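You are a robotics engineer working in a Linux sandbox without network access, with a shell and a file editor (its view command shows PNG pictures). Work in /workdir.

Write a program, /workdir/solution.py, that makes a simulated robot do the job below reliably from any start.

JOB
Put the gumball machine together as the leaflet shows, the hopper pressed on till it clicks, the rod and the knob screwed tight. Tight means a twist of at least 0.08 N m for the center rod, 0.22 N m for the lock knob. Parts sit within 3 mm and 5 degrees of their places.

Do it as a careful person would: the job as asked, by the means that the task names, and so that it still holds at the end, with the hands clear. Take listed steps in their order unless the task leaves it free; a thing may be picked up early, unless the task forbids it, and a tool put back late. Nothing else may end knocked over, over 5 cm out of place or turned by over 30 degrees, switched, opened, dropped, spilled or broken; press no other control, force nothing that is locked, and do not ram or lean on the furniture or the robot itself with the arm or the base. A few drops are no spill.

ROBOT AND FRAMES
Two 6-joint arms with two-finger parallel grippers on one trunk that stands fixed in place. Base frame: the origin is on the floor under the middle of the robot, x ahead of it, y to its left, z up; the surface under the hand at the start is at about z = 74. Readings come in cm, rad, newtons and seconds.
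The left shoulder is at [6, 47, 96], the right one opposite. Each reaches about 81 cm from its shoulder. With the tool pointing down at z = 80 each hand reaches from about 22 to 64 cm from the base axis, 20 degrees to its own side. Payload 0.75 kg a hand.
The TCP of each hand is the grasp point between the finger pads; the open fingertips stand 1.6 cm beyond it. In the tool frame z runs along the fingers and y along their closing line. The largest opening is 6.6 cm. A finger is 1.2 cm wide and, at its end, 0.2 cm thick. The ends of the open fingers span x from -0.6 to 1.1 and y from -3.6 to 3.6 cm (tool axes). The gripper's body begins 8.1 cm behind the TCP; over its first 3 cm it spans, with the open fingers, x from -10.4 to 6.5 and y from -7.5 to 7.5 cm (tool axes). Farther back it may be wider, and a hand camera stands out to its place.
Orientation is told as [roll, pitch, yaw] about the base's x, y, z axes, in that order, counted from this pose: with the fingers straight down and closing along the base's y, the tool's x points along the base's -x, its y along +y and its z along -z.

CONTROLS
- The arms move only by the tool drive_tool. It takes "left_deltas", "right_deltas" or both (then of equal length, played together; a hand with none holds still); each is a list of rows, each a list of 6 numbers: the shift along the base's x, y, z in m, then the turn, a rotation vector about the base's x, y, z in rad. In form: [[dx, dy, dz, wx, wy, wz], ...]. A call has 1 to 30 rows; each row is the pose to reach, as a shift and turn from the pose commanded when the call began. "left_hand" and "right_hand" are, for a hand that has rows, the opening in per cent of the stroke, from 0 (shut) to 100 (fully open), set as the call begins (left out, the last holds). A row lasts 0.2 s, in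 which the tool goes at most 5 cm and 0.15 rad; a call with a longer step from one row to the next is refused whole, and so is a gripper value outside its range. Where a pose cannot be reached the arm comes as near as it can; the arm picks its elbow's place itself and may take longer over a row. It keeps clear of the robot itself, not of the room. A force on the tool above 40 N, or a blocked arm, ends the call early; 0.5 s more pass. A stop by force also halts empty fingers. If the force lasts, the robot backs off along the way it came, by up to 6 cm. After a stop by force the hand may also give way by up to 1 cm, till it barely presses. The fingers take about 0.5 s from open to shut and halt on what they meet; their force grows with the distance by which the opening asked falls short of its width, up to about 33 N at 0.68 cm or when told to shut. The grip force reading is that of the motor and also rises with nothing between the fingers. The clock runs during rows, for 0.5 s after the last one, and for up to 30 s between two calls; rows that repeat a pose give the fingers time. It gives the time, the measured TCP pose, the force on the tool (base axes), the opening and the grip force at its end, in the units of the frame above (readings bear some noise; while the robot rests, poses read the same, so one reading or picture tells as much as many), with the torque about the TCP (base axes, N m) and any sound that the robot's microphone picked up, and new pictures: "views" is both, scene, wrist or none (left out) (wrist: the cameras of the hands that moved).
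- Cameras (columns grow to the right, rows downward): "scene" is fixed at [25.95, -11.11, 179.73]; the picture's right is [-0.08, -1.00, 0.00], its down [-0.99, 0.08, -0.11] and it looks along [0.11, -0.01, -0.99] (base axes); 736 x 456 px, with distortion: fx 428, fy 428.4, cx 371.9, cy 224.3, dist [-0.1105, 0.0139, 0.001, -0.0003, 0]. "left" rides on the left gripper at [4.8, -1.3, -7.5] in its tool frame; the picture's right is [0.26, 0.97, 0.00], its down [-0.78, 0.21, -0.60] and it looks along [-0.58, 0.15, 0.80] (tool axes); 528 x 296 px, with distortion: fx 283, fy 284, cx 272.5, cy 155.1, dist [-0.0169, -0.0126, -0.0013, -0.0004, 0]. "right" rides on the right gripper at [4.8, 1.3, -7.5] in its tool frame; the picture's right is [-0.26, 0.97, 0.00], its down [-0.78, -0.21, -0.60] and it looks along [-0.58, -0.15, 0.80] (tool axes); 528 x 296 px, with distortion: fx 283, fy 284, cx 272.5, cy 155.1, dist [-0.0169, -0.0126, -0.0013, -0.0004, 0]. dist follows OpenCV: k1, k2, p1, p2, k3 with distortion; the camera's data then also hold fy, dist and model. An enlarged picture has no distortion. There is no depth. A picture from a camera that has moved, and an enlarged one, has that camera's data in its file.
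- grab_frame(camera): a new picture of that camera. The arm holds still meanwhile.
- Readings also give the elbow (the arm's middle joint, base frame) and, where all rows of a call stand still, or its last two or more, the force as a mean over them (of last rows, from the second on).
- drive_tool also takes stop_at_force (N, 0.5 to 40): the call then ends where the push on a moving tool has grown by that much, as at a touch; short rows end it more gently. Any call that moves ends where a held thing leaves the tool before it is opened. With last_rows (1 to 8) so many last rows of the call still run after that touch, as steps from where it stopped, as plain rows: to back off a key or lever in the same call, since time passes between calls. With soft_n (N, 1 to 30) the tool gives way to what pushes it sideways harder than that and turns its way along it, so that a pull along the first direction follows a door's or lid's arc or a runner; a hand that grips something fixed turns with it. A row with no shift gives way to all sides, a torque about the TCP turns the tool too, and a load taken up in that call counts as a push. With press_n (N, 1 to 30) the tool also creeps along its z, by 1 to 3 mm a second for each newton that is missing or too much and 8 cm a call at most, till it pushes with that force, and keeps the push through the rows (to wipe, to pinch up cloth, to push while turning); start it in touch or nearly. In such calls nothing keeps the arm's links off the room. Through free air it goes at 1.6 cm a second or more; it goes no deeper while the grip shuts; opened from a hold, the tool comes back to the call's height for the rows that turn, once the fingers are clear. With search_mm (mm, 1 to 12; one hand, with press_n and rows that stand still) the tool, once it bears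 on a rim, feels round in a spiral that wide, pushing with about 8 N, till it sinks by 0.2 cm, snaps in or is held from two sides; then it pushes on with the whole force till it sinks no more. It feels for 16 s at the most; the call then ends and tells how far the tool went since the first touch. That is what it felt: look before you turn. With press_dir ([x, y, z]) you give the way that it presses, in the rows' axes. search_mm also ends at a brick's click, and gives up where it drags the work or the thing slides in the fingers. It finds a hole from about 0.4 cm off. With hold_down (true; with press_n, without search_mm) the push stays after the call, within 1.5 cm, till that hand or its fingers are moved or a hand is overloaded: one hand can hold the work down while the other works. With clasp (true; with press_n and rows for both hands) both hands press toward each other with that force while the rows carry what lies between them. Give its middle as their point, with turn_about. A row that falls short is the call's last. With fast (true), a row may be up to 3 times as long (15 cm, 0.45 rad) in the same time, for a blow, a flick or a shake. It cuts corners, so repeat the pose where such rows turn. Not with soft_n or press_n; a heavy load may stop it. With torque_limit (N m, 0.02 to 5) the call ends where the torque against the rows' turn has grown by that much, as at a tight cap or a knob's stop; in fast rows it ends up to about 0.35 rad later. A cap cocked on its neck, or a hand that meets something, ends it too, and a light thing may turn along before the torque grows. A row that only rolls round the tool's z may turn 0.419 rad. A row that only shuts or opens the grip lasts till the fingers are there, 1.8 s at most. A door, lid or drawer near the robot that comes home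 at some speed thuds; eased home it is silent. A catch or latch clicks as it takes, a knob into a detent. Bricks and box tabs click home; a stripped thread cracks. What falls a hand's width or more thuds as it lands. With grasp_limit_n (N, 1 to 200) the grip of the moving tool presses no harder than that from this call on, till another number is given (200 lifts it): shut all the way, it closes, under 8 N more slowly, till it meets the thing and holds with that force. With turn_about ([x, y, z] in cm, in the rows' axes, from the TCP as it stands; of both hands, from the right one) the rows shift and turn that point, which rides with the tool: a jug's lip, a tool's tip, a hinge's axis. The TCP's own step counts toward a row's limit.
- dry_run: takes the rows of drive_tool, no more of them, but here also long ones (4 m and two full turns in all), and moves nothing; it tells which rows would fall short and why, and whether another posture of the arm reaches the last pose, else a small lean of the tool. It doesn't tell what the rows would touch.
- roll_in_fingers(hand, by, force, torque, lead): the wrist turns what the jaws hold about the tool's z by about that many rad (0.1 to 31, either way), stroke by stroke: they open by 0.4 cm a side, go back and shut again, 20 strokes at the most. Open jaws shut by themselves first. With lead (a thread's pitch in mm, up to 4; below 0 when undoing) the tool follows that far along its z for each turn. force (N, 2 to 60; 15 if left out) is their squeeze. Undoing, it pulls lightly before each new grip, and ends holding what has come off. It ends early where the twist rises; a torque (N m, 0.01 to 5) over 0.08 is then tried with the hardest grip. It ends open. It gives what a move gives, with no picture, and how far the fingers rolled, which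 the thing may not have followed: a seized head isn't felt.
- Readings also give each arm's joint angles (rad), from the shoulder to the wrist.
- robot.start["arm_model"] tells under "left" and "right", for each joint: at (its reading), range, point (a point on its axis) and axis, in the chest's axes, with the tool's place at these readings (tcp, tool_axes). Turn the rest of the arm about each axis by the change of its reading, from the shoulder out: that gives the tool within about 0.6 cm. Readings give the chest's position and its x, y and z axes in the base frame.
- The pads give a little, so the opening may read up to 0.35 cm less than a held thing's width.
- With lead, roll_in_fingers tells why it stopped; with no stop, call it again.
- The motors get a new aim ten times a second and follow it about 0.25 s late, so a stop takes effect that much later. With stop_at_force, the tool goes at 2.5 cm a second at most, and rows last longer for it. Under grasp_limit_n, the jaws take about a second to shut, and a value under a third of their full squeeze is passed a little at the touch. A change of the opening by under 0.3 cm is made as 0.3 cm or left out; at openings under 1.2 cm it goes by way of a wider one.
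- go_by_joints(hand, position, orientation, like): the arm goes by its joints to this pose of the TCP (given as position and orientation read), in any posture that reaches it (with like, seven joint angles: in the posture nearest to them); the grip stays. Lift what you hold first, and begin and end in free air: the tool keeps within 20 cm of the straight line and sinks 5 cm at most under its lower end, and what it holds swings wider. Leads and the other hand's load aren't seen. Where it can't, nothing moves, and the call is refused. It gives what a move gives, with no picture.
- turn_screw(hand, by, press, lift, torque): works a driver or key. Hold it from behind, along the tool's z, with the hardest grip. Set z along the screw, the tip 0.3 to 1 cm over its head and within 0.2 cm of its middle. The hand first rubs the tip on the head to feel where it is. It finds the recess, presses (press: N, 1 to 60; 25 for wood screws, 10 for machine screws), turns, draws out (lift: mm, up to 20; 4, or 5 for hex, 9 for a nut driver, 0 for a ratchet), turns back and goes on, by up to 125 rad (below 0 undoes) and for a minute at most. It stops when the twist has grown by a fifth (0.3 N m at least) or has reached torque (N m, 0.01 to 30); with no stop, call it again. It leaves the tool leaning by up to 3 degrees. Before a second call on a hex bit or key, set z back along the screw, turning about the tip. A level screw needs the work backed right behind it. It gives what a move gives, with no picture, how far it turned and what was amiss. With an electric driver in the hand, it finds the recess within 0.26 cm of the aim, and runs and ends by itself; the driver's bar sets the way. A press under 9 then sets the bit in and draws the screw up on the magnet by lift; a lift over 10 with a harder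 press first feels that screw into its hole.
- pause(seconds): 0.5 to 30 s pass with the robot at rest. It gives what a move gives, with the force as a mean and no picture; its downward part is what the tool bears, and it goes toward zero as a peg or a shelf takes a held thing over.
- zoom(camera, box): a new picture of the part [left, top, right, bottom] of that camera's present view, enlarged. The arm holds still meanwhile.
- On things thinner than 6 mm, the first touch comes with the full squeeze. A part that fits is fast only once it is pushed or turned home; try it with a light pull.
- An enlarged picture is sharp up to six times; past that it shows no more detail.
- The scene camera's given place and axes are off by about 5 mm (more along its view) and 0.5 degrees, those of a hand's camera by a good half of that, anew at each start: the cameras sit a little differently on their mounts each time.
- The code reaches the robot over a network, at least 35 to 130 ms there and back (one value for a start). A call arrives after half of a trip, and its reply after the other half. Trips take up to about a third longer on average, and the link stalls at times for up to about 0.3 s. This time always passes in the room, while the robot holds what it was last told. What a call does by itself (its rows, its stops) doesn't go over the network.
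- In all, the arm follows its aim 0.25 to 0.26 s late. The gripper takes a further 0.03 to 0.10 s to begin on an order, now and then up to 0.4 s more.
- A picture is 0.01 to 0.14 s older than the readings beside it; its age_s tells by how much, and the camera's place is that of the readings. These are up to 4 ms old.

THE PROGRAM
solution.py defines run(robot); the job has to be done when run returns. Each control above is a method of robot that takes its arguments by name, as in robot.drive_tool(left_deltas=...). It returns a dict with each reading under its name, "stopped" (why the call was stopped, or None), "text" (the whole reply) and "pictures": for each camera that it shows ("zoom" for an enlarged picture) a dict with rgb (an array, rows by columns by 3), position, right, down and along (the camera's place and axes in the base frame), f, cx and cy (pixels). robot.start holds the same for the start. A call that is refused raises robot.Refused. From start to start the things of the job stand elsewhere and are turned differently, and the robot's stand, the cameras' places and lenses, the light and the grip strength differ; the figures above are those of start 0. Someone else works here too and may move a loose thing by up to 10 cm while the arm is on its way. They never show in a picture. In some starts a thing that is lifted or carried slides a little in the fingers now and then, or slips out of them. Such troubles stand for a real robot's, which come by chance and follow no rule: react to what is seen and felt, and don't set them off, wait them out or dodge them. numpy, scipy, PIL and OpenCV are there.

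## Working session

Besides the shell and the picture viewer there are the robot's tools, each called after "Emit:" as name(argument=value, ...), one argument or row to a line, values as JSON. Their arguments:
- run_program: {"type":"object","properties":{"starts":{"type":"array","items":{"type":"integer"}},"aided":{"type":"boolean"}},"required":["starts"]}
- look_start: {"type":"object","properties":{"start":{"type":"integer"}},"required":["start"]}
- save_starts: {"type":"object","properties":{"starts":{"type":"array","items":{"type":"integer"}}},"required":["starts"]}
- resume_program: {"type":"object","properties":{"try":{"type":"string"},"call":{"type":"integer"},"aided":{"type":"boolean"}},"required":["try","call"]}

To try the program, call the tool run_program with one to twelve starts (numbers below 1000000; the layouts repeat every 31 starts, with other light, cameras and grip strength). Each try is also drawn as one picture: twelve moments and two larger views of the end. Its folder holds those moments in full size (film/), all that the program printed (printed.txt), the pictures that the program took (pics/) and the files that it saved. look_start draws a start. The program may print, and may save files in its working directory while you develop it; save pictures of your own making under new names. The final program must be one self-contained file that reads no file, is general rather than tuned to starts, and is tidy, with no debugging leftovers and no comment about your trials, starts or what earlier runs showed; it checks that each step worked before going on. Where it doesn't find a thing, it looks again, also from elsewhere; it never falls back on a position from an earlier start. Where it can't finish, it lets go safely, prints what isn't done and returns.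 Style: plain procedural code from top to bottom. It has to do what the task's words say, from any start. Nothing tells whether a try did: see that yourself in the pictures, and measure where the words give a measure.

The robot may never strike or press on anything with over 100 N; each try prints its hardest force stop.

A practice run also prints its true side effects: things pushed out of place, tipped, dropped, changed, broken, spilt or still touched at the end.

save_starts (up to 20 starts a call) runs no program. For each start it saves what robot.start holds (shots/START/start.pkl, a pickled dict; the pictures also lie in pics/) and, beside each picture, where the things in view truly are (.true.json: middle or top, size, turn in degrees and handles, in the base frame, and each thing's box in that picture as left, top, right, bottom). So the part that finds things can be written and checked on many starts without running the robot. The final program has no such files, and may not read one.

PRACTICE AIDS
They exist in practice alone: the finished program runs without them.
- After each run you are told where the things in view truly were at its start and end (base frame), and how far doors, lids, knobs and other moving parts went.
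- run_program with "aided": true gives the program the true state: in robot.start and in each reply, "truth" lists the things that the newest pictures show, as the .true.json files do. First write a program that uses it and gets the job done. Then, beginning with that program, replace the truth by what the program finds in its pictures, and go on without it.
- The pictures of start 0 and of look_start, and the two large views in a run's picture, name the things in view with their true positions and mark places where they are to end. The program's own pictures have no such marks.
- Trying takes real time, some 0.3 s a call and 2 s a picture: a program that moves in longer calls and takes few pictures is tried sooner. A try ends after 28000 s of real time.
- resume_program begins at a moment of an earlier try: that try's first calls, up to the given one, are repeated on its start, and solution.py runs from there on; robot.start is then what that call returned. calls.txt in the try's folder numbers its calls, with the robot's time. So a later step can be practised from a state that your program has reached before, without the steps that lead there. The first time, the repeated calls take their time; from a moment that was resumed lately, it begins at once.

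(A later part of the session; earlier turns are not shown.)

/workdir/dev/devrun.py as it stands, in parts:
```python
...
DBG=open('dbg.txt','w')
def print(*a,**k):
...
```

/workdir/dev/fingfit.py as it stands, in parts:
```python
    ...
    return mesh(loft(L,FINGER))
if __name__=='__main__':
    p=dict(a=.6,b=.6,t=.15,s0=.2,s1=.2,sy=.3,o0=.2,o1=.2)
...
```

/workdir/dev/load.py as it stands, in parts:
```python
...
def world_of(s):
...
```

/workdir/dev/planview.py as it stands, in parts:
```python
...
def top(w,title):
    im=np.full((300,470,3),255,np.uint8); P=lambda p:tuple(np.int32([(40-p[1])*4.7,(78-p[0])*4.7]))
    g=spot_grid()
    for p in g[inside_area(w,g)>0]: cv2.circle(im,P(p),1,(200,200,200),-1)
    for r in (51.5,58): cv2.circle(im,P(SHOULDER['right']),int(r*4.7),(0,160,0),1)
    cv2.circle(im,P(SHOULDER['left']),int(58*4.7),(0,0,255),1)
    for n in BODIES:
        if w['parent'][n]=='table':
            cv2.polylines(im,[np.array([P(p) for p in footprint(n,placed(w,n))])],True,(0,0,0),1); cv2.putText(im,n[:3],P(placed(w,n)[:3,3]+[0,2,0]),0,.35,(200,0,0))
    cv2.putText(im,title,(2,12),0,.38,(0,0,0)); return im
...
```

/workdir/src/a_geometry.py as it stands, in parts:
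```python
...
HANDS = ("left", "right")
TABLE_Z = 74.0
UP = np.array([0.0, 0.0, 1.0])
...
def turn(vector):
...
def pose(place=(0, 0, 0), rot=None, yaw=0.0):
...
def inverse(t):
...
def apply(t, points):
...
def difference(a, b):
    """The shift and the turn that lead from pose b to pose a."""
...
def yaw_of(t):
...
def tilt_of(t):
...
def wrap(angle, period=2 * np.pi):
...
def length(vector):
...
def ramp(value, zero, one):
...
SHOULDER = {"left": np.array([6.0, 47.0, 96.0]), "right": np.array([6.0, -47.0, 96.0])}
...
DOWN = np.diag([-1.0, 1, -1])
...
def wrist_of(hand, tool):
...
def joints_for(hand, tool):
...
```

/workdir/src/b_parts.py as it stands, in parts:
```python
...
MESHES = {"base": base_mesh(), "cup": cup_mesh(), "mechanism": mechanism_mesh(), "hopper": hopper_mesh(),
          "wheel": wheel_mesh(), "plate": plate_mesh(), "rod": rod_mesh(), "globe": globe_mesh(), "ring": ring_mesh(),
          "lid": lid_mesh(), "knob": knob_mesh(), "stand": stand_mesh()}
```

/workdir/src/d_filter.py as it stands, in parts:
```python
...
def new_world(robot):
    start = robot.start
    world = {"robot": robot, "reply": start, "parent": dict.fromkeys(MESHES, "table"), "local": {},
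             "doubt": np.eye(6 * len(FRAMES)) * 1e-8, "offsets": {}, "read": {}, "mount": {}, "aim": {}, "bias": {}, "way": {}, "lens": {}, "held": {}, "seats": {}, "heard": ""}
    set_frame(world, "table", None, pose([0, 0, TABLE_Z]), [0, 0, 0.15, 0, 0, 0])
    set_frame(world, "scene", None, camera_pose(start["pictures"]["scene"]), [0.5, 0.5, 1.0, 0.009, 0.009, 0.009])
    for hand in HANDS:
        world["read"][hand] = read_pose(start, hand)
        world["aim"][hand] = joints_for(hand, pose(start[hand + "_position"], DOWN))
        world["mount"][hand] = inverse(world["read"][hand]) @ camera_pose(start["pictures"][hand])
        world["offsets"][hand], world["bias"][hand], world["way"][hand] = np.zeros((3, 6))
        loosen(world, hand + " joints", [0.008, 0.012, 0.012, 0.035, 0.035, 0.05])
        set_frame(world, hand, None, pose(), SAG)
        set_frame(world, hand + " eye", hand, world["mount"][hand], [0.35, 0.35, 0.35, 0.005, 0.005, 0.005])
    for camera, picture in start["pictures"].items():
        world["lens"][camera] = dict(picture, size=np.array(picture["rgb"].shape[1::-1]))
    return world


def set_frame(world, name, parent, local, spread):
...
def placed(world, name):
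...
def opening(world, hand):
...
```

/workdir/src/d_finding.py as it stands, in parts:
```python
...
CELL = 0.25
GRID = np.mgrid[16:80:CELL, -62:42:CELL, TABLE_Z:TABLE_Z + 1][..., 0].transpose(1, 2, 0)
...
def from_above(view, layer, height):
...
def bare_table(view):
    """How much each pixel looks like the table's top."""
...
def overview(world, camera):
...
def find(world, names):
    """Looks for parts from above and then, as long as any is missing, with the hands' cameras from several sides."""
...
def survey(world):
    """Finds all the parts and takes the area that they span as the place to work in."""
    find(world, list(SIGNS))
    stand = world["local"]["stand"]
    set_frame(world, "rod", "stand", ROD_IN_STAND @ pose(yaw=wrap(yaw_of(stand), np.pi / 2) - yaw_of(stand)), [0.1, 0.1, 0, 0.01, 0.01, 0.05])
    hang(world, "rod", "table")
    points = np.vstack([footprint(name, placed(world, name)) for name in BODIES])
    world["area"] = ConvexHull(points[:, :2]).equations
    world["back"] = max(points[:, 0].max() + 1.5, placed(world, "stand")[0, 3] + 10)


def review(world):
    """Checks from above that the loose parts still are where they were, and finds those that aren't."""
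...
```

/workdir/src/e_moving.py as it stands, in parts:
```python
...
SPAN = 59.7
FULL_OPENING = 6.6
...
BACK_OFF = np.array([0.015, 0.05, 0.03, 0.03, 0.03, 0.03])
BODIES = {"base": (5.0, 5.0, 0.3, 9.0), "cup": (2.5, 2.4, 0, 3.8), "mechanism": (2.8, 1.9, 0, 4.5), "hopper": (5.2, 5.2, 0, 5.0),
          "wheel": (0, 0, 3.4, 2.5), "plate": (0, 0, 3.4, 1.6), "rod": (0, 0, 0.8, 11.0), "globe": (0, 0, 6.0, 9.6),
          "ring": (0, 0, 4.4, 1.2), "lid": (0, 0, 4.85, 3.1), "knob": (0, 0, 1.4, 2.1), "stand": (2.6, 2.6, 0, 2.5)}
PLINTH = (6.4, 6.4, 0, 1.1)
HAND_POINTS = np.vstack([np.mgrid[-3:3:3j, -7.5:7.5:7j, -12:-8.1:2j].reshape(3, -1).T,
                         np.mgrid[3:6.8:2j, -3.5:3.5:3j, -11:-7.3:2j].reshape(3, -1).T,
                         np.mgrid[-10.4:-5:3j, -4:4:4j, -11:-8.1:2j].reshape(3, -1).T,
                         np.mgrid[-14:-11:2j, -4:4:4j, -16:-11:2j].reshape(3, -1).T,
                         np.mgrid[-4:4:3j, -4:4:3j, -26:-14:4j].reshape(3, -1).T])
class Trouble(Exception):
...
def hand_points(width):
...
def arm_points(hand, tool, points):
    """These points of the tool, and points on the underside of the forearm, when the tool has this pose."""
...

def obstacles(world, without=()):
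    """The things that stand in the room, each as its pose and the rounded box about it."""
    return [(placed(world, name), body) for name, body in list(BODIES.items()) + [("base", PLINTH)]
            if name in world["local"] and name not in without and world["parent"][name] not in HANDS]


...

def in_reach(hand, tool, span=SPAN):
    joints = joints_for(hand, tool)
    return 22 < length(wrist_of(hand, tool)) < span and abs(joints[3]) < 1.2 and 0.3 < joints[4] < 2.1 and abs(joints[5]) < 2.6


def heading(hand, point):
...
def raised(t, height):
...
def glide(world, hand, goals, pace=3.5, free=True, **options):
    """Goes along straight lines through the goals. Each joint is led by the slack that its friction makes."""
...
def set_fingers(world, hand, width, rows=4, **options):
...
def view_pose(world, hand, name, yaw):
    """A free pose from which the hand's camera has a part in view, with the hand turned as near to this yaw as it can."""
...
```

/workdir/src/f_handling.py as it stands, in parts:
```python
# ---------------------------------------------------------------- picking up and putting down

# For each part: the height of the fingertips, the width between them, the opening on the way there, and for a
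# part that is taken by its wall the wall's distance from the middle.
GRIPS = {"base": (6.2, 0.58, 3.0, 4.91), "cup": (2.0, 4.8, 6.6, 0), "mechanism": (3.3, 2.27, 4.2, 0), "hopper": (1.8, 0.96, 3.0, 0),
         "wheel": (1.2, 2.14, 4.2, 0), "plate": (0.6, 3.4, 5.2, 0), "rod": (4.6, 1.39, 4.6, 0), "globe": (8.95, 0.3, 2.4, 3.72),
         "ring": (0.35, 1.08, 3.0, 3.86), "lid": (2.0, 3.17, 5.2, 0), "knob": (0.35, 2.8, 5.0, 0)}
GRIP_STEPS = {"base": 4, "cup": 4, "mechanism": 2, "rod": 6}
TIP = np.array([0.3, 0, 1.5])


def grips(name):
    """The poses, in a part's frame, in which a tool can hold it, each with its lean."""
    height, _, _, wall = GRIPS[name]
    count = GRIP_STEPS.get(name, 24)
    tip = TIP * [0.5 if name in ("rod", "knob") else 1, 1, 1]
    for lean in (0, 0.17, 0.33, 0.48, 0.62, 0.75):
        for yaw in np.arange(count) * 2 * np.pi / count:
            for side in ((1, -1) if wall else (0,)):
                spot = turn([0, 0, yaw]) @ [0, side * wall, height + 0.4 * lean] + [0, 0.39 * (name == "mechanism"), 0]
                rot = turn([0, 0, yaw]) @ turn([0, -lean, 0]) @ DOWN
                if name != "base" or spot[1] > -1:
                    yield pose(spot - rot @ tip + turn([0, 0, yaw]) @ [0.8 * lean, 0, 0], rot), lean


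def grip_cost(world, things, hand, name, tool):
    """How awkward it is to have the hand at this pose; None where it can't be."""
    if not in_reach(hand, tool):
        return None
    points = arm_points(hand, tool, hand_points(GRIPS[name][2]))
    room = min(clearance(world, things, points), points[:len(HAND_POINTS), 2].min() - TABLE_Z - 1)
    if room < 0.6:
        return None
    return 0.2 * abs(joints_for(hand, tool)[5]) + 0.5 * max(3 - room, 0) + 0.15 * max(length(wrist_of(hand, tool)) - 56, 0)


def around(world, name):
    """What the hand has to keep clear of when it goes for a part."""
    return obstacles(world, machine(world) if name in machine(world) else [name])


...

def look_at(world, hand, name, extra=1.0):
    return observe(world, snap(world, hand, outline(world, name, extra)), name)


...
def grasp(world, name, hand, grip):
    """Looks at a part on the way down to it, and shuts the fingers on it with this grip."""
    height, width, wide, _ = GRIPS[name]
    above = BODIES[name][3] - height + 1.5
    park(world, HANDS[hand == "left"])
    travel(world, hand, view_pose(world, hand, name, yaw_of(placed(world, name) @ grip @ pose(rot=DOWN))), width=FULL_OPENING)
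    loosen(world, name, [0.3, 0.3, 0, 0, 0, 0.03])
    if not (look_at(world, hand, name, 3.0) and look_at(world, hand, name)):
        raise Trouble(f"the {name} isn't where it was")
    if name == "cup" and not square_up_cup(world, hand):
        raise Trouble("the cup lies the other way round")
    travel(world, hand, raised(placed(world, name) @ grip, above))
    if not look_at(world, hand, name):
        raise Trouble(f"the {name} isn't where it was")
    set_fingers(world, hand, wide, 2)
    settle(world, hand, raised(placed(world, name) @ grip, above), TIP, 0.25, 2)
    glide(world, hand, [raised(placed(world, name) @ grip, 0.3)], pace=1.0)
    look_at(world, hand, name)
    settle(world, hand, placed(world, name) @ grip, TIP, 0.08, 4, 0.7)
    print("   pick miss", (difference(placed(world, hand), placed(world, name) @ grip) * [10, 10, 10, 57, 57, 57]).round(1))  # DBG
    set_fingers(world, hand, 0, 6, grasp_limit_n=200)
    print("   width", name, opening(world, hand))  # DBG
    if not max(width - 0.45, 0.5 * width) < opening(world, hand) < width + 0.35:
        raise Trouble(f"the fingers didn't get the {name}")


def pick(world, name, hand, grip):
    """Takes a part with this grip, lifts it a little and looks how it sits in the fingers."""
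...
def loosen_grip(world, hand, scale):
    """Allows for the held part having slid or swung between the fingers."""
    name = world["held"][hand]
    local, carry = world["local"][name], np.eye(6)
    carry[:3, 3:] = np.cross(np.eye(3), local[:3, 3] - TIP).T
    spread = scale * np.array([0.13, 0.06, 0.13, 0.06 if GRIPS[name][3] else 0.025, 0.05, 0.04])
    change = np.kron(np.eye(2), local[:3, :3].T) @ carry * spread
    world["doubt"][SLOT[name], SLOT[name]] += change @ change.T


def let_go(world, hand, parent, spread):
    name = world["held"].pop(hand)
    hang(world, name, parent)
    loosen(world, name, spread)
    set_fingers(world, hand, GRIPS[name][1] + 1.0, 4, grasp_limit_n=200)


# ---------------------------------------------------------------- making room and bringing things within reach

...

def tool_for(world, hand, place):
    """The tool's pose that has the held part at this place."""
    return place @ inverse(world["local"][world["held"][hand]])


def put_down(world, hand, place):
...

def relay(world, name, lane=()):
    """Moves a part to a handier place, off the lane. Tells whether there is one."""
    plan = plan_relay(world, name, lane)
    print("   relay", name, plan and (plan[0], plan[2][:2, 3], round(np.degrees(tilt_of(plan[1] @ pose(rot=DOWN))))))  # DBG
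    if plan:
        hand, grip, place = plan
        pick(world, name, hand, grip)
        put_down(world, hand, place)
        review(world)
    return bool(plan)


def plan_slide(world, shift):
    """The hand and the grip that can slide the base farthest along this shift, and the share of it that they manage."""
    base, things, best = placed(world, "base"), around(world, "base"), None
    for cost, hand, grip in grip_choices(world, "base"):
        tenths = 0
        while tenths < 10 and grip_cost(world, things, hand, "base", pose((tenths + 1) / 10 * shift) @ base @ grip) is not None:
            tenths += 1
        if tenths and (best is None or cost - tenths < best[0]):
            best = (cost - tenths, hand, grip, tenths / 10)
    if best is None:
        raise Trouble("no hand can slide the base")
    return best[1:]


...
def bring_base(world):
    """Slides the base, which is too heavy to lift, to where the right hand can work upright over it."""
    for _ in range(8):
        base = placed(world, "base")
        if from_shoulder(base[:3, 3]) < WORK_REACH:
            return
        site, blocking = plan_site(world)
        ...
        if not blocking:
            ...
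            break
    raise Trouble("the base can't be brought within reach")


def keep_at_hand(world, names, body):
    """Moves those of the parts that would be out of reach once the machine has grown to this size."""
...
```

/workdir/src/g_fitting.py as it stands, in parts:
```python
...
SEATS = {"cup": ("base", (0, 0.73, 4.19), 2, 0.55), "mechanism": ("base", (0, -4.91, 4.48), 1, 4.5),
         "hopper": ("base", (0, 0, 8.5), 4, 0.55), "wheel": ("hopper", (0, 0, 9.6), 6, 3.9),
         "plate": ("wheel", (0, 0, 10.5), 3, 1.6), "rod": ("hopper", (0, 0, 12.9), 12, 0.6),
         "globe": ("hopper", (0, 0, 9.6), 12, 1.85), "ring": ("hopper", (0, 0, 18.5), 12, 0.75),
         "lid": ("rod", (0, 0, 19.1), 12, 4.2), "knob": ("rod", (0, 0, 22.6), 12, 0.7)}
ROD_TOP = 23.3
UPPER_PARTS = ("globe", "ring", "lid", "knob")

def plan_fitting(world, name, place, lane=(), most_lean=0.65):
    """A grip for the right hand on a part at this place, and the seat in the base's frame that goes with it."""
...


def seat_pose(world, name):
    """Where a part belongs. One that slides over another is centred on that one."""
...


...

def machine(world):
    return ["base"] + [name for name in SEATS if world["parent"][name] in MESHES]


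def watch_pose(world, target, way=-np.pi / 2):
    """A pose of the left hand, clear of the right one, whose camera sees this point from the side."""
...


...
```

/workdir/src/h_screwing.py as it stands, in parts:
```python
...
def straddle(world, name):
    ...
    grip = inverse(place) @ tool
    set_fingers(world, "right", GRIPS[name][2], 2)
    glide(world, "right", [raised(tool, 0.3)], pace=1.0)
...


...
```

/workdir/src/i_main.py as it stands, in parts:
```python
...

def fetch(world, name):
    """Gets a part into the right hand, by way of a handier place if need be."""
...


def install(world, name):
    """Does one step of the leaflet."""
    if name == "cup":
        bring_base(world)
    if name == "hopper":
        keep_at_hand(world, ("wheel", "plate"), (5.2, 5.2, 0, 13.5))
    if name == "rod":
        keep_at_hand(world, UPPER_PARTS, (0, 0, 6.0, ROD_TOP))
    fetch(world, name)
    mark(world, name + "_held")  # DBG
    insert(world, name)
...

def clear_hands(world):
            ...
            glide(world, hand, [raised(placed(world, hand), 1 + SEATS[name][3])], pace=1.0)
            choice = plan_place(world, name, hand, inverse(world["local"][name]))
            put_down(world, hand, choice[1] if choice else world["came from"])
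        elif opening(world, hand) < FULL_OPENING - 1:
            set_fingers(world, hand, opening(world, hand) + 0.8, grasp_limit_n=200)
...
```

```bash
cd /workdir; python3 - <<'EOF'
p='src/e_moving.py'; s=open(p).read()
a=s.index('def obstacles'); b=s.index('def in_reach')
s=s[:a]+'''def obstacles(world, without=(), fixed=()):
    """The things that stand in the room, each as its pose, the rounded box about it and the cost of moving it away."""
    return [(placed(world, name), body, TOLLS.get(name, 3.0) if name in loose(world) and name not in fixed else np.inf)
            for name, body in list(BODIES.items()) + [("base", PLINTH)]
            if name in world["local"] and name not in without and world["parent"][name] not in HANDS]


def loose(world):
    return [name for name in SEATS if world["parent"][name] == "table"]


def machine(world):
    return ["base"] + [name for name in SEATS if world["parent"][name] in MESHES]


def sideways_gap(thing, points):
    place, (x, y, radius, _) = thing[:2]
    local = np.abs((points[..., :2] - place[:2, 3]) @ turn([0, 0, yaw_of(place)])[:2, :2]) - [x, y]
    return np.linalg.norm(np.maximum(local, 0), axis=-1) + np.minimum(local.max(-1), 0) - radius


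def gap_to(thing, points):
    return np.maximum(sideways_gap(thing, points), points[..., 2] - thing[0][2, 3] - thing[1][3]).min(-1)


def clearance(world, things, points):
    """The least distance from these points to the things and to what leans behind the parts."""
    return min([(world["back"] + 0.3 * (points[:, 2] - TABLE_Z) - points[:, 0]).min()] + [gap_to(thing, points) for thing in things])


'''+s[b:]
s=s.replace('PLINTH = (6.4, 6.4, 0, 1.1)\n','PLINTH = (6.4, 6.4, 0, 1.1)\nTOLLS = {"rod": 15.0, "globe": 5.0, "hopper": 4.0}\n')
open(p,'w').write(s)

p='src/g_fitting.py'; s=open(p).read()
a=s.index('def plan_fitting'); b=s.index('def seat_pose'); s=s[:a]+s[b:]
a=s.index('def machine'); b=s.index('def watch_pose'); s=s[:a]+s[b:]
open(p,'w').write(s)

p='src/d_finding.py'; s=open(p).read()
s=s.replace('''    points = np.vstack([footprint(name, placed(world, name)) for name in BODIES])
    world["area"] = ConvexHull(points[:, :2]).equations
    world["back"] = max(points[:, 0].max() + 1.5, placed(world, "stand")[0, 3] + 10)
''','''    view = overview(world, "scene")
    mark_out(world, from_above(view, bare_table(view), 0) > 0.5)


def mark_out(world, bare):
    """Takes for the place to work in what lies between the parts, and the bare table within the box round them."""
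    points = np.vstack([footprint(name, placed(world, name)) for name in BODIES])
    sides = ConvexHull(points[:, :2]).equations
    between = (GRID[..., :2] @ sides[:, :2].T + sides[:, 2]).max(-1) < 0
    boxed = ((GRID > points.min(0)) & (GRID < points.max(0)))[..., :2].all(-1)
    world["area"] = CELL * cv2.distanceTransform((between | boxed & bare).astype(np.uint8), cv2.DIST_L2, 5)
    world["back"] = max(points[:, 0].max() + 1.5, placed(world, "stand")[0, 3] + 10)
''').replace('"""Finds all the parts and takes the area that they span as the place to work in."""\n    ','')
open(p,'w').write(s)

p='src/f_handling.py'; s=open(p).read()
tail=s[s.index('def look_at('):s.index('# ---------------------------------------------------------------- making room')]
put=s[s.index('def tool_for'):s.index('def relay(')]
s='''# ---------------------------------------------------------------- picking up and putting down

# For each part: the height of the fingertips, the width between them, and for a part that is taken by its wall
# the wall's distance from the middle.
GRIPS = {"base": (6.2, 0.58, 4.91), "cup": (2.3, 4.8, 0), "mechanism": (3.3, 2.27, 0), "hopper": (1.8, 0.96, 0),
         "wheel": (1.2, 2.14, 0), "plate": (0.6, 3.4, 0), "rod": (4.6, 1.39, 0), "globe": (8.95, 0.3, 3.72),
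         "ring": (0.35, 1.08, 3.86), "lid": (2.0, 3.17, 0), "knob": (0.35, 2.8, 0)}
LENGTHS = {"cup": 5.0, "mechanism": 5.5}
GRIP_STEPS = {"base": 4, "cup": 4, "mechanism": 4, "rod": 6}
TIP = np.array([0.3, 0, 1.5])


def grips(name):
    """The poses, in a part's frame, in which a tool can hold it, each with its lean."""
    height, _, wall = GRIPS[name]
    count = GRIP_STEPS.get(name, 24)
    tip = TIP * [0.5 if name in ("rod", "knob") else 1, 1, 1]
    for lean in (0, 0.17, 0.33, 0.48, 0.62, 0.75):
        for yaw in np.arange(count) * 2 * np.pi / count:
            for side in ((1, -1) if wall else (0,)):
                spot = turn([0, 0, yaw]) @ [0.8 * lean, side * wall, height + 0.4 * lean]
                rot = turn([0, 0, yaw]) @ turn([0, -lean, 0]) @ DOWN
                if name == "mechanism":
                    spot[1] = 0.96 if lengthwise(rot) else 0.39
                if name != "base" or spot[1] > -1:
                    yield pose(spot - rot @ tip, rot), lean


def lengthwise(grip):
    return abs(grip[0, 1]) > 0.7


def grip_width(name, grip):
    return LENGTHS[name] if name in LENGTHS and lengthwise(grip) else GRIPS[name][1]


def open_width(name, grip):
    return min(grip_width(name, grip) + (3.2 if name == "rod" else 2.1), FULL_OPENING)


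'''+tail+put.rstrip()+'\n\n\n'
s=s.replace('''    height, width, wide, _ = GRIPS[name]
    above = BODIES[name][3] - height + 1.5''','''    width, above = grip_width(name, grip), BODIES[name][3] - GRIPS[name][0] + 1.5''')
s=s.replace("set_fingers(world, hand, wide, 2)","set_fingers(world, hand, open_width(name, grip), 2)")
s=s.replace("0.06 if GRIPS[name][3] else","0.06 if GRIPS[name][2] else")
s=s.replace("set_fingers(world, hand, GRIPS[name][1] + 1.0, 4, grasp_limit_n=200)","set_fingers(world, hand, opening(world, hand) + 1.1, 4, grasp_limit_n=200)")
open(p,'w').write(s)
p='src/h_screwing.py'; s=open(p).read()
s=s.replace('set_fingers(world, "right", GRIPS[name][2], 2)','set_fingers(world, "right", open_width(name, grip), 2)')
open(p,'w').write(s)

p='src/i_main.py'; s=open(p).read()
a=s.index('def fetch'); b=s.index('def install'); s=s[:a]+s[b:]
s=s.replace('''    if name == "cup":
        bring_base(world)
    if name == "hopper":
        keep_at_hand(world, ("wheel", "plate"), (5.2, 5.2, 0, 13.5))
    if name == "rod":
        keep_at_hand(world, UPPER_PARTS, (0, 0, 6.0, ROD_TOP))
    fetch(world, name)
''','''    prepare(world, name)
    fetch(world, name)
''')
s=s.replace('''            choice = plan_place(world, name, hand, inverse(world["local"][name]))
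            put_down(world, hand, choice[1] if choice else world["came from"])
''','''            put_down(world, hand, plan_place(world, name, [(0, hand, inverse(world["local"][name]))], NO_LANE, SEATS)[3])
''')
open(p,'w').write(s)
EOF
cat > src/f_planning.py <<'EOF'
# ---------------------------------------------------------------- making room and bringing things within reach

WORK_REACH = 51.5
HAND_OVER = np.array([30.0, 0.0, TABLE_Z])
SPOTS = GRID[::5, ::5].reshape(-1, 3)
NO_LANE = np.zeros((0, 3))


def footprint(name, place, extra=0.0):
    """Points all over the ground that a part covers at this place."""
    x, y, radius, _ = PLINTH if name == "base" else BODIES[name]
    angles = (np.arange(24) + 0.5) * np.pi / 12
    ways = np.column_stack([np.cos(angles), np.sin(angles), np.zeros(24)])
    rim = np.clip(ways * 1.6, -1, 1) * [x, y, 0] + ways * (radius + extra)
    return apply(place, np.vstack([rim, 0.65 * rim[::2], 0.3 * rim[::4]]))


def inside_area(world, points):
    cells = np.clip(np.round((points - GRID[0, 0])[..., :2] / CELL).astype(int), 0, np.array(GRID.shape[:2]) - 1)
    return world["area"][cells[..., 0], cells[..., 1]]


def from_shoulder(points, hand="right"):
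    return np.linalg.norm(points[..., :2] - SHOULDER[hand][:2], axis=-1)


def room_for(name, hand, grip, place):
    """The points that an arm takes up when it grips a part at this place."""
    return arm_points(hand, place @ grip, hand_points(open_width(name, grip)))


def hindrance(world, things, points):
    """What it costs to have these points clear: for the things that must be moved first, and for coming near others."""
    gaps = np.array([clearance(world, [], points)] + [gap_to(thing, points) for thing in things])
    tolls = np.array([np.inf] + [thing[2] for thing in things])
    return tolls[gaps < 0.6].sum() + 0.5 * (3 - gaps[gaps >= 0.6].min(initial=3))


def grip_cost(world, things, name, hand, grip, place):
    tool = place @ grip
    if not in_reach(hand, tool) or apply(tool, HAND_POINTS)[:, 2].min() < TABLE_Z + 1.6:
        return np.inf
    return (hindrance(world, things, room_for(name, hand, grip, place)) + 3 * tilt_of(grip @ pose(rot=DOWN))
            + 0.2 * abs(joints_for(hand, tool)[5]) + 0.15 * max(length(wrist_of(hand, tool)) - 56, 0))


def grip_choices(world, things, name, place):
    """The ways to take a part at this place, best first, as (cost, hand, tool pose in the part's frame)."""
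    choices = [(grip_cost(world, things, name, hand, grip, place), hand, grip) for grip, _ in grips(name) for hand in HANDS]
    return sorted([choice for choice in choices if choice[0] < np.inf], key=lambda choice: choice[0])


def around(world, name, fixed=()):
    """What the hand has to keep clear of when it goes for a part."""
    return obstacles(world, machine(world) if name in machine(world) else [name], fixed)


def grown_machine(world, name):
    """The room that the machine takes up by the time a part is due, at the site that is meant for it."""
    site = pose(world.get("shift", 0)) @ placed(world, "base")
    bodies = [BODIES["base"]] + [(5.2, 5.2, 0, 13.5)] * (name not in LOWER_PARTS) + [(0, 0, 6.0, ROD_TOP)] * (name in UPPER_PARTS)
    return [(site, body, np.inf) for body in bodies]


def plan_fitting(world, name, choices):
    """The cost of the best of these grips with which the right hand can fit a part, that grip, and the part's seat."""
    _, spot, count, _ = SEATS[name]
    site, best = grown_machine(world, name)[0][0], (np.inf, None, None)
    top = ROD_TOP + 1 if name in UPPER_PARTS else spot[2] + 5
    for cost, hand, grip in choices:
        upright, across = grip[2, 2] < -0.999, name not in LENGTHS or lengthwise(grip) == (name == "cup")
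        if hand == "right" and across and (upright or name not in LOWER_PARTS + ("globe",)) and cost < best[0]:
            for yaw in np.arange(count) * 2 * np.pi / count:
                tool = raised(site @ pose(spot, yaw=yaw) @ grip, top - spot[2])
                total = cost + 0.4 * abs(wrap(yaw_of(tool @ pose(rot=DOWN)) - 0.4)) + 0.1 * max(length(wrist_of(hand, tool)) - 57, 0)
                if total < best[0] and in_reach(hand, tool, SPAN + 1.5):
                    best = (total, grip, pose(spot, yaw=yaw))
    return best


def effort(world, name, place):
    """Roughly what it will cost to fit a part from this place when it is due."""
    choices = grip_choices(world, obstacles(world, machine(world) + [name]) + grown_machine(world, name), name, place)
    return min([plan_fitting(world, name, choices)[0]] + [cost + 4 + 2 * (hand == "left") for cost, hand, _ in choices])


def plan_place(world, name, choices, lane, fixed):
    """The cost, hand, grip and place for setting a part down off the lane, where it is handy for fitting."""
    things, size = obstacles(world, [name], fixed) + grown_machine(world, "cup"), BODIES[name][1] + BODIES[name][2]
    lane = lane[lane[:, 2] < TABLE_Z + BODIES[name][3] + 1]
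    spots = SPOTS[inside_area(world, SPOTS) > min(size, 4.5) - 0.7]
    spots = spots[np.linalg.norm(spots[:, None, :2] - lane[:, :2], axis=2).min(1, initial=99) > 1.2 * size + 1.2]
    later = 4 * ramp(from_shoulder(spots), 55, 62) + 1.5 * ramp(np.linalg.norm(spots - things[-1][0][:3, 3], axis=1), 19, 11)
    if name not in LOWER_PARTS:
        later += ramp(np.linalg.norm(spots - HAND_OVER, axis=1), 14, 6)
    guesses = later + sum(np.where(sideways_gap(thing, spots) < size + 1.2, thing[2], 0) for thing in things)
    plans, kinds = [], []
    for cost, hand, grip in choices:
        kinds.append((hand, round(grip[2, 2], 2), name in LENGTHS and lengthwise(grip)))
        if kinds.count(kinds[-1]) == 1:
            reach = from_shoulder(spots, hand) < 58 + 21 * np.sin(tilt_of(grip @ pose(rot=DOWN)))
            for k in [k for k in np.argsort(guesses) if reach[k] and guesses[k] < np.inf][:120:3]:
                for swing in (0, 0.5, -0.5):
                    place = pose(spots[k], yaw=heading(hand, spots[k]) + swing - yaw_of(grip @ pose(rot=DOWN)))
                    there = grip_cost(world, things, name, hand, grip, place) + hindrance(world, things, footprint(name, place, 0.6))
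                    plans.append((cost + there + later[k], hand, grip, place))
    best, judged = (np.inf, None, None, None), []
    for plan in sorted(plans, key=lambda plan: plan[0]):
        if plan[0] < best[0] and len(judged) < 25 and all(length((plan[3] - other)[:3, 3]) > 2 for other in judged):
            judged.append(plan[3])
            best = min(best, (plan[0] + effort(world, name, plan[3]), *plan[1:]), key=lambda plan: plan[0])
    if best[0] == np.inf:
        raise Trouble(f"there is no way to move the {name}")
    return best


def make_room(world, points, lane, fixed):
    """Moves one loose part out of the room that these points take up. Tells whether any was in the way."""
    for name in loose(world):
        if name not in fixed and gap_to((placed(world, name), BODIES[name]), points) < 0.6:
            relay(world, name, np.vstack([points, lane]), fixed)
            return True
    return False


def relay(world, name, lane=NO_LANE, fixed=()):
    """Moves a part to a handier place, off the lane; first those that are in the way of that, unless they are fixed."""
    for _ in range(4):
        choices = grip_choices(world, around(world, name, fixed), name, placed(world, name))
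        cost, hand, grip, place = plan_place(world, name, choices, lane, fixed)
        print("   relay", name, round(cost, 1), hand, place[:2, 3], round(np.degrees(tilt_of(grip @ pose(rot=DOWN)))))  # DBG
        room = [room_for(name, hand, grip, end) for end in (placed(world, name), place)] + [footprint(name, place, 0.6)]
        if not make_room(world, np.vstack(room), lane, (*fixed, name)):
            pick(world, name, hand, grip)
            put_down(world, hand, place)
            review(world)
            return
    raise Trouble(f"there is no room to move the {name}")


def fetch(world, name):
    """Gets a part into the right hand, with a grip that suits its seat."""
    for _ in range(6):
        choices = grip_choices(world, around(world, name), name, placed(world, name))
        cost, grip, world["seats"][name] = plan_fitting(world, name, choices)
        if grip is None or cost > choices[0][0] + 7:
            relay(world, name)
        elif not make_room(world, room_for(name, "right", grip, placed(world, name)), NO_LANE, (name,)):
            print("   fetch", name, round(cost, 1), round(np.degrees(tilt_of(grip @ pose(rot=DOWN)))))  # DBG
            pick(world, name, "right", grip)
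            return
    raise Trouble(f"the {name} can't be brought within reach")


def plan_site(world):
    """The shift of the base after which the right hand can work upright over it and all parts can be reached."""
    base = placed(world, "base")
    sites = SPOTS[from_shoulder(SPOTS) < WORK_REACH - 0.7]
    shifts = sites[inside_area(world, sites[:, None] + 0.8 * footprint("base", base * ([1, 1, 1, 0]))).min(1) > 0] - base[:3, 3]
    if from_shoulder(base[:3, 3]) < WORK_REACH:
        shifts = np.vstack([np.zeros(3), shifts[np.linalg.norm(shifts, axis=1) > 2]])
    sites, lengths = base[:3, 3] + shifts, np.linalg.norm(shifts, axis=1)
    costs = (2 * (lengths > 0) + 0.1 * lengths + 0.2 * np.abs(from_shoulder(sites) - 48)
             + 3 * ramp(np.linalg.norm(sites - HAND_OVER, axis=1), 18, 8))
    for name in loose(world) + ["stand"]:
        place = placed(world, name)
        way = footprint(name, place) - np.linspace(0.1, 1, 10)[:, None, None, None] * shifts[:, None]
        gaps = gap_to((base, PLINTH), way).min(0)
        costs += np.where((gaps < 1.2) & (lengths > 0), 100 if name in ("stand", "rod") else TOLLS.get(name, 3), 0) + 0.5 * ramp(gaps, 4, 1)
        if name != "stand":
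            choices = grip_choices(world, obstacles(world, ["base", name]), name, place)
            body = (5.2, 5.2, 0, 9.0 if name in LOWER_PARTS else 13.5)
            free = [gap_to((base, body), room_for(name, hand, grip, place) - shifts[:, None]) > 1.0 for _, hand, grip in choices[:40]]
            costs += ~np.any(free, axis=0) * (50 if name == "rod" or not grip_choices(world, around(world, name), name, place) else 4)
    return shifts[costs.argmin()]


def plan_slide(world, shift):
    """The hand and the grip that can slide the base farthest along this shift, and the places on the way."""
    base, things, best = placed(world, "base"), around(world, "base"), (np.inf,)
    for _, hand, grip in grip_choices(world, things, "base", base):
        way = [pose(share * shift) @ base for share in np.linspace(0, 1, 11)]
        costs = np.maximum.accumulate([grip_cost(world, things, "base", hand, grip, place) for place in way])
        for tenths in range(1, 11):
            best = min(best, (costs[tenths] - 0.7 * tenths, hand, grip, way[:tenths + 1]), key=lambda plan: plan[0])
    if best[0] == np.inf:
        raise Trouble("no hand can slide the base")
    return best[1:]


def slide_base(world, hand, grip, shift):
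    grasp(world, "base", hand, grip)
    start = placed(world, hand)
    goal = pose(shift) @ start
    glide(world, hand, [goal], pace=1.0, free=False)
    glide(world, hand, [pose(difference(goal, placed(world, hand))[:3] * [1, 1, 0]) @ goal], pace=0.7, free=False)
    glide(world, hand, [placed(world, hand)], free=False)
    set_fingers(world, hand, open_width("base", grip))
    world["local"]["base"] = pose(difference(placed(world, hand), start)[:3] * [1, 1, 0]) @ world["local"]["base"]
    glide(world, hand, [raised(placed(world, hand), 6)], pace=1.5)
    find(world, ["base"])


def bring_base(world):
    """Slides the base, which is too heavy to lift, to the site for the work."""
    for _ in range(12):
        world["shift"] = shift = plan_site(world)
        if not shift.any():
            return
        lane = np.vstack([footprint("base", pose(share * shift) @ placed(world, "base"), 0.6) for share in np.linspace(0.1, 1, 10)])
        if not (make_room(world, lane, NO_LANE, ("rod",)) or keep_in_reach(world, (5.2, 5.2, 0, 9.0), lane)):
            hand, grip, way = plan_slide(world, shift)
            if not make_room(world, np.vstack([room_for("base", hand, grip, place) for place in way]), lane, ()):
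                print("   slide", hand, shift, len(way), round(np.degrees(tilt_of(grip @ pose(rot=DOWN)))))  # DBG
                slide_base(world, hand, grip, (way[-1] - way[0])[:3, 3])
    raise Trouble("the base can't be brought within reach")


def keep_in_reach(world, body, lane=NO_LANE):
    """Moves one part that the machine would put out of reach if it had this size. Tells whether there was any."""
    for name in loose(world):
        things = obstacles(world, machine(world) + [name]) + [(grown_machine(world, name)[0][0], body, np.inf)]
        if (name not in LOWER_PARTS or body[3] <= 9) and name != "rod" and not grip_choices(world, things, name, placed(world, name)):
            relay(world, name, lane)
            return True
    return False


def prepare(world, name):
    """Sees to it that the machine, grown by this part, will leave the later ones within reach."""
    if name == "cup":
        bring_base(world)
    for _ in range(6 * (name in ("hopper", "rod"))):
        if not keep_in_reach(world, (5.2, 5.2, 0, 13.5) if name == "hopper" else (0, 0, 6.0, ROD_TOP)):
            break


EOF
sed -i 's/^UPPER_PARTS = .*/LOWER_PARTS = ("cup", "mechanism", "hopper")\n&/' src/g_fitting.py
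sed -i 's/pose(world.get("shift", 0))/pose(world["shift"])/' src/f_planning.py
sed -i 's/"seats": {}, "heard"/"seats": {}, "shift": np.zeros(3), "heard"/' src/d_filter.py
sed -i '/world\["came from"\] = /d' src/f_handling.py
cat > dev/plansim.py <<'EOF'
from load import *
import load,builtins
REL={'hopper':(-24,6,10,45,67),'lid':(-27,-13,-26,-3,70),'cup':(-29,5,-8,43,68),'mechanism':(-29,4,8,42,67),'ring':(-30,-4,-15,36,70),'knob':(-30,9,-5,33,69),'plate':(-28,10,8,43,70),'wheel':(-31,8,-6,42,73),'base':(-22,0,1,22,64),'globe':(-11,6,-23,-11,63)}
def layout(s):
    w=world_of(s%31)
    if s<31: return w
    rg=np.random.default_rng(s); rod=placed(w,'rod')[:3,3]
    for n in REL: del w['local'][n]
    for n in ['base','globe','hopper','lid','ring','wheel','plate','cup','mechanism','knob']:
        for k in range(2000):
            a,b,c,d,f=REL[n]; T=pose([rod[0]+rg.uniform(a,b),rod[1]+rg.uniform(c,d),74],yaw=rg.uniform(0,6.3)); F=footprint(n,T)
            if min(from_shoulder(T[:3,3],h) for h in HANDS)<f and F[:,0].min()>max(rod[0]-35,21) and F[:,0].max()<rod[0]+11.5 and min(sideways_gap(t,F).min() for t in obstacles(w))>2: break
        set_frame(w,n,'table',pose(-74*UP)@T,np.zeros(6))
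    return w
def sim(s,verbose=False):
    w=layout(s); log=[]; rod=placed(w,'rod')[:3,3]
    mark_out(w,~((GRID[...,1]<rod[1]-32)&(GRID[...,0]<rod[0]-9))&~((GRID[...,1]<rod[1]-28)&(GRID[...,0]>rod[0]-5)))
    load.print=builtins.print if verbose else lambda *a:None
    def pick_(w,name,hand,grip):
        view_pose(w,hand,name,yaw_of(placed(w,name)@grip@pose(rot=DOWN)))
        w['held'][hand]=name; w['g']=(hand[0],round(np.degrees(tilt_of(grip@pose(rot=DOWN)))))
    def put_(w,hand,place):
        n=w['held'].pop(hand); set_frame(w,n,'table',pose(-74*UP)@place,np.zeros(6)); log.append('%s>%s%d'%(n[:2],*w['g']))
    def slide_(w,hand,grip,shift):
        w['local']['base']=pose(shift)@w['local']['base']; log.append('S%s%.0f/%d'%(hand[0],length(shift),np.degrees(tilt_of(grip@pose(rot=DOWN)))))
    load.pick=pick_; load.put_down=put_; load.slide_base=slide_; load.review=lambda w:None
    try:
        for name in SEATS:
            prepare(w,name); fetch(w,name); w['held'].clear()
            if w['g'][1]: log.append('%s~%d'%(name[:2],w['g'][1]))
            S=seat_pose(w,name); host=SEATS[name][0]
            w['read']['right']=pose(S[:3,3]+5*UP,DOWN); watch_pose(w,S[:3,3]+UP*SEATS[name][3])
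            set_frame(w,name,host,inverse(placed(w,host))@S,np.zeros(6))
    except Trouble as t: log.append('TROUBLE %s: %s'%(name,t))
    return log,w
if __name__=='__main__':
    for s in eval(sys.argv[1]):
        t=time.time(); log,w=sim(s,len(sys.argv)>2); builtins.print(s,' '.join(log),placed(w,'base')[:2,3].round(),'%ds'%(time.time()-t),flush=True)
EOF
sed -i 's/g=spot_grid()/g=SPOTS/' dev/planview.py
cat > dev/ps.sh <<'EOF'
#!/bin/bash
cd /workdir; export OMP_NUM_THREADS=1 OPENBLAS_NUM_THREADS=1
dev/py dev/plansim.py "range($1,$2,2)" > /tmp/o0 2>&1 & dev/py dev/plansim.py "range($1+1,$2,2)" > /tmp/o1 2>&1; wait; cat /tmp/o0 /tmp/o1 | sort -n
EOF
chmod +x dev/ps.sh; dev/ps.sh 0 31
```

```text
0 me>l0 ho>l10 wh>l43 wh~36 pl>l19 kn~36 [ 42. -12.] 10s
1 wh>r0 Sr13/0 me>l0 ho>l10 pl>l0 kn>l19 [ 44. -17.] 18s
2 Sr8/0 cu>l10 me>l0 ho>l0 pl>l36 kn~36 [ 46. -16.] 14s
3 Sr8/0 ho>l0 wh~43 pl>l19 kn~28 [ 45. -18.] 10s
4 Sr8/0 cu>l0 me>l0 ho>l0 wh>l0 pl~28 kn~28 [ 41. -14.] 15s
5 gl>r0 TROUBLE cup: there is no way to move the globe [44. 11.] 10s
6 Sr8/0 me>l0 ho>l0 wh>l19 pl>l10 ro~10 kn~19 [ 41. -14.] 12s
7 TROUBLE cup: there is no way to move the wheel [45. -9.] 4s
8 me>l0 ho>l0 wh~36 pl>l10 kn~43 [ 47. -16.] 9s
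9 kn>r0 Sr11/0 ro>r10 cu>r19 pl>r0 me>l0 ho>l0 ho>l0 ho>l0 ho>l0 ho>l0 ho>l0 TROUBLE hopper: the hopper can't be brought within reach [36. -7.] 35s
10 Sr3/0 me>r19 ho>l0 pl>l36 kn~28 [ 45. -18.] 12s
11 cu>r19 me>r10 Sl26/27 Sr7/0 ho>l0 pl>l0 ro~19 kn~19 [ 44. -17.] 23s
12 me>l0 ho>l19 wh>l36 pl~28 [ 46. -14.] 8s
13 wh>r0 Sr8/9 cu>l0 me>l0 pl~36 kn~36 [ 46. -16.] 20s
14 Sr4/0 me>l19 ho>l0 wh~28 pl~10 ro~10 kn~28 [ 46. -17.] 12s
15 kn>r0 Sr12/0 cu>l0 me>l0 ho>l0 wh~43 pl~36 [ 42. -14.] 17s
16 ri>r10 Sr20/18 cu>l28 me>l0 ho>l0 wh~43 pl>l28 ro~19 [ 41. -14.] 13s
17 Sr6/0 cu>l0 me>l0 ho>l0 wh~19 pl>l19 kn>l19 [ 41. -14.] 13s
18 Sr7/0 cu>l0 me>l0 ho>l10 ro>r10 wh~36 pl>l28 [ 42. -18.] 14s
19 Sr4/0 ho>l0 wh>l36 pl~28 [ 44. -13.] 9s
20 me>l0 kn>r0 ho>r19 wh~36 pl>l0 [ 41. -13.] 9s
21 ri>r0 Sr12/0 cu>l0 me>l0 ho>l0 wh~28 pl>l19 ro~10 kn>l28 [ 41. -14.] 14s
22 Sr13/0 cu>l0 me>l0 ho>l0 ro>r0 wh~19 pl>l36 [ 41. -14.] 15s
23 ri>r0 Sr8/0 cu>l19 li>r10 ri>r0 ho>l0 li>l10 wh~43 pl>l0 pl~19 ro~10 kn~36 [ 42. -16.] 26s
24 me>l0 wh~36 pl>l0 ri~36 [ 41. -12.] 6s
25 me>r0 ri>r0 Sr13/0 cu>r19 ho>l0 ho>l0 ho>l0 ho>l0 ho>l0 ho>l0 TROUBLE hopper: the hopper can't be brought within reach [ 41. -14.] 29s
26 Sr2/0 me>l0 pl>l19 [ 32. -13.] 13s
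27 ri>r0 Sr8/0 cu>l0 me>l0 pl>r0 ri>r0 li>r0 ho>r28 wh>l0 wh~28 pl~36 ro~10 kn>l28 [ 42. -13.] 26s
28 ri>r0 Sl18/9 cu>l0 me>l0 ho>l0 wh>l19 wh~10 pl>l0 pl~28 kn~28 [35. -7.] 23s
29 ri>r0 Sr20/0 cu>l0 me>l19 ho>l0 wh>l36 pl>l28 ro~10 kn~43 [ 44. -13.] 15s
30 li>r36 kn>r0 Sr25/9 cu>l10 ho>l0 wh~43 ro>r10 pl~28 li~28 [ 45. -23.] 16s
```

```bash
cd /workdir; dev/py dev/planview.py "[5,7,9,25,18,22]"; dev/py dev/plansim.py "[5,7,9,25]" v | cut -c1-100 | grep -v "^   fetch" | head -32
```

```text
   relay globe 0.2 right [ 56.   -25.75] 0
   relay ring 9.9 right [ 32.25 -25.75] 0
   relay lid 15.1 right [ 56.   -25.75] 0
5 gl>r0 TROUBLE cup: there is no way to move the globe [44. 11.] 9s
7 TROUBLE cup: there is no way to move the wheel [45. -9.] 3s
   relay knob 0.3 right [ 29.75 -43.25] 0
   slide right [-10.9  -2.4   0. ] 11 0
   relay cup 19.1 right [ 46.  -29.5] 19
   relay rod 1.7 right [ 43.5  -40.75] 10
   relay cup 5.0 right [ 44.75 -27.  ] 19
   relay mechanism 8.4 left [31.    4.25] 0
   relay plate 3.9 right [ 43.5  -25.75] 0
   relay mechanism 4.0 left [29.75  4.25] 0
   relay hopper 9.5 left [32.25 10.5 ] 0
   relay hopper 9.6 left [32.25 10.5 ] 0
   relay hopper 9.6 left [32.25 10.5 ] 0
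   relay hopper 9.6 left [32.25 10.5 ] 0
   relay hopper 9.6 left [32.25 10.5 ] 0
   relay hopper 9.6 left [32.25 10.5 ] 0
9 kn>r0 Sr11/0 ro>r10 cu>r19 pl>r0 me>l0 ho>l0 ho>l0 ho>l0 ho>l0 ho>l0 ho>l0 TROUBLE hopper: the hop
   relay mechanism 1.4 right [ 53.5  -40.75] 0
   relay ring 3.0 right [ 49.75 -30.75] 0
   slide right [-12.9   1.9   0. ] 11 0
   relay cup 6.0 right [ 37.25 -27.  ] 19
   relay hopper 10.0 left [39.75 20.5 ] 0
   relay hopper 10.0 left [39.75 20.5 ] 0
   relay hopper 10.0 left [39.75 20.5 ] 0
   relay hopper 10.0 left [39.75 20.5 ] 0
   relay hopper 10.0 left [39.75 20.5 ] 0
   relay hopper 10.0 left [39.75 20.5 ] 0
25 me>r0 ri>r0 Sr13/0 cu>r19 ho>l0 ho>l0 ho>l0 ho>l0 ho>l0 ho>l0 TROUBLE hopper: the hopper can't be
```

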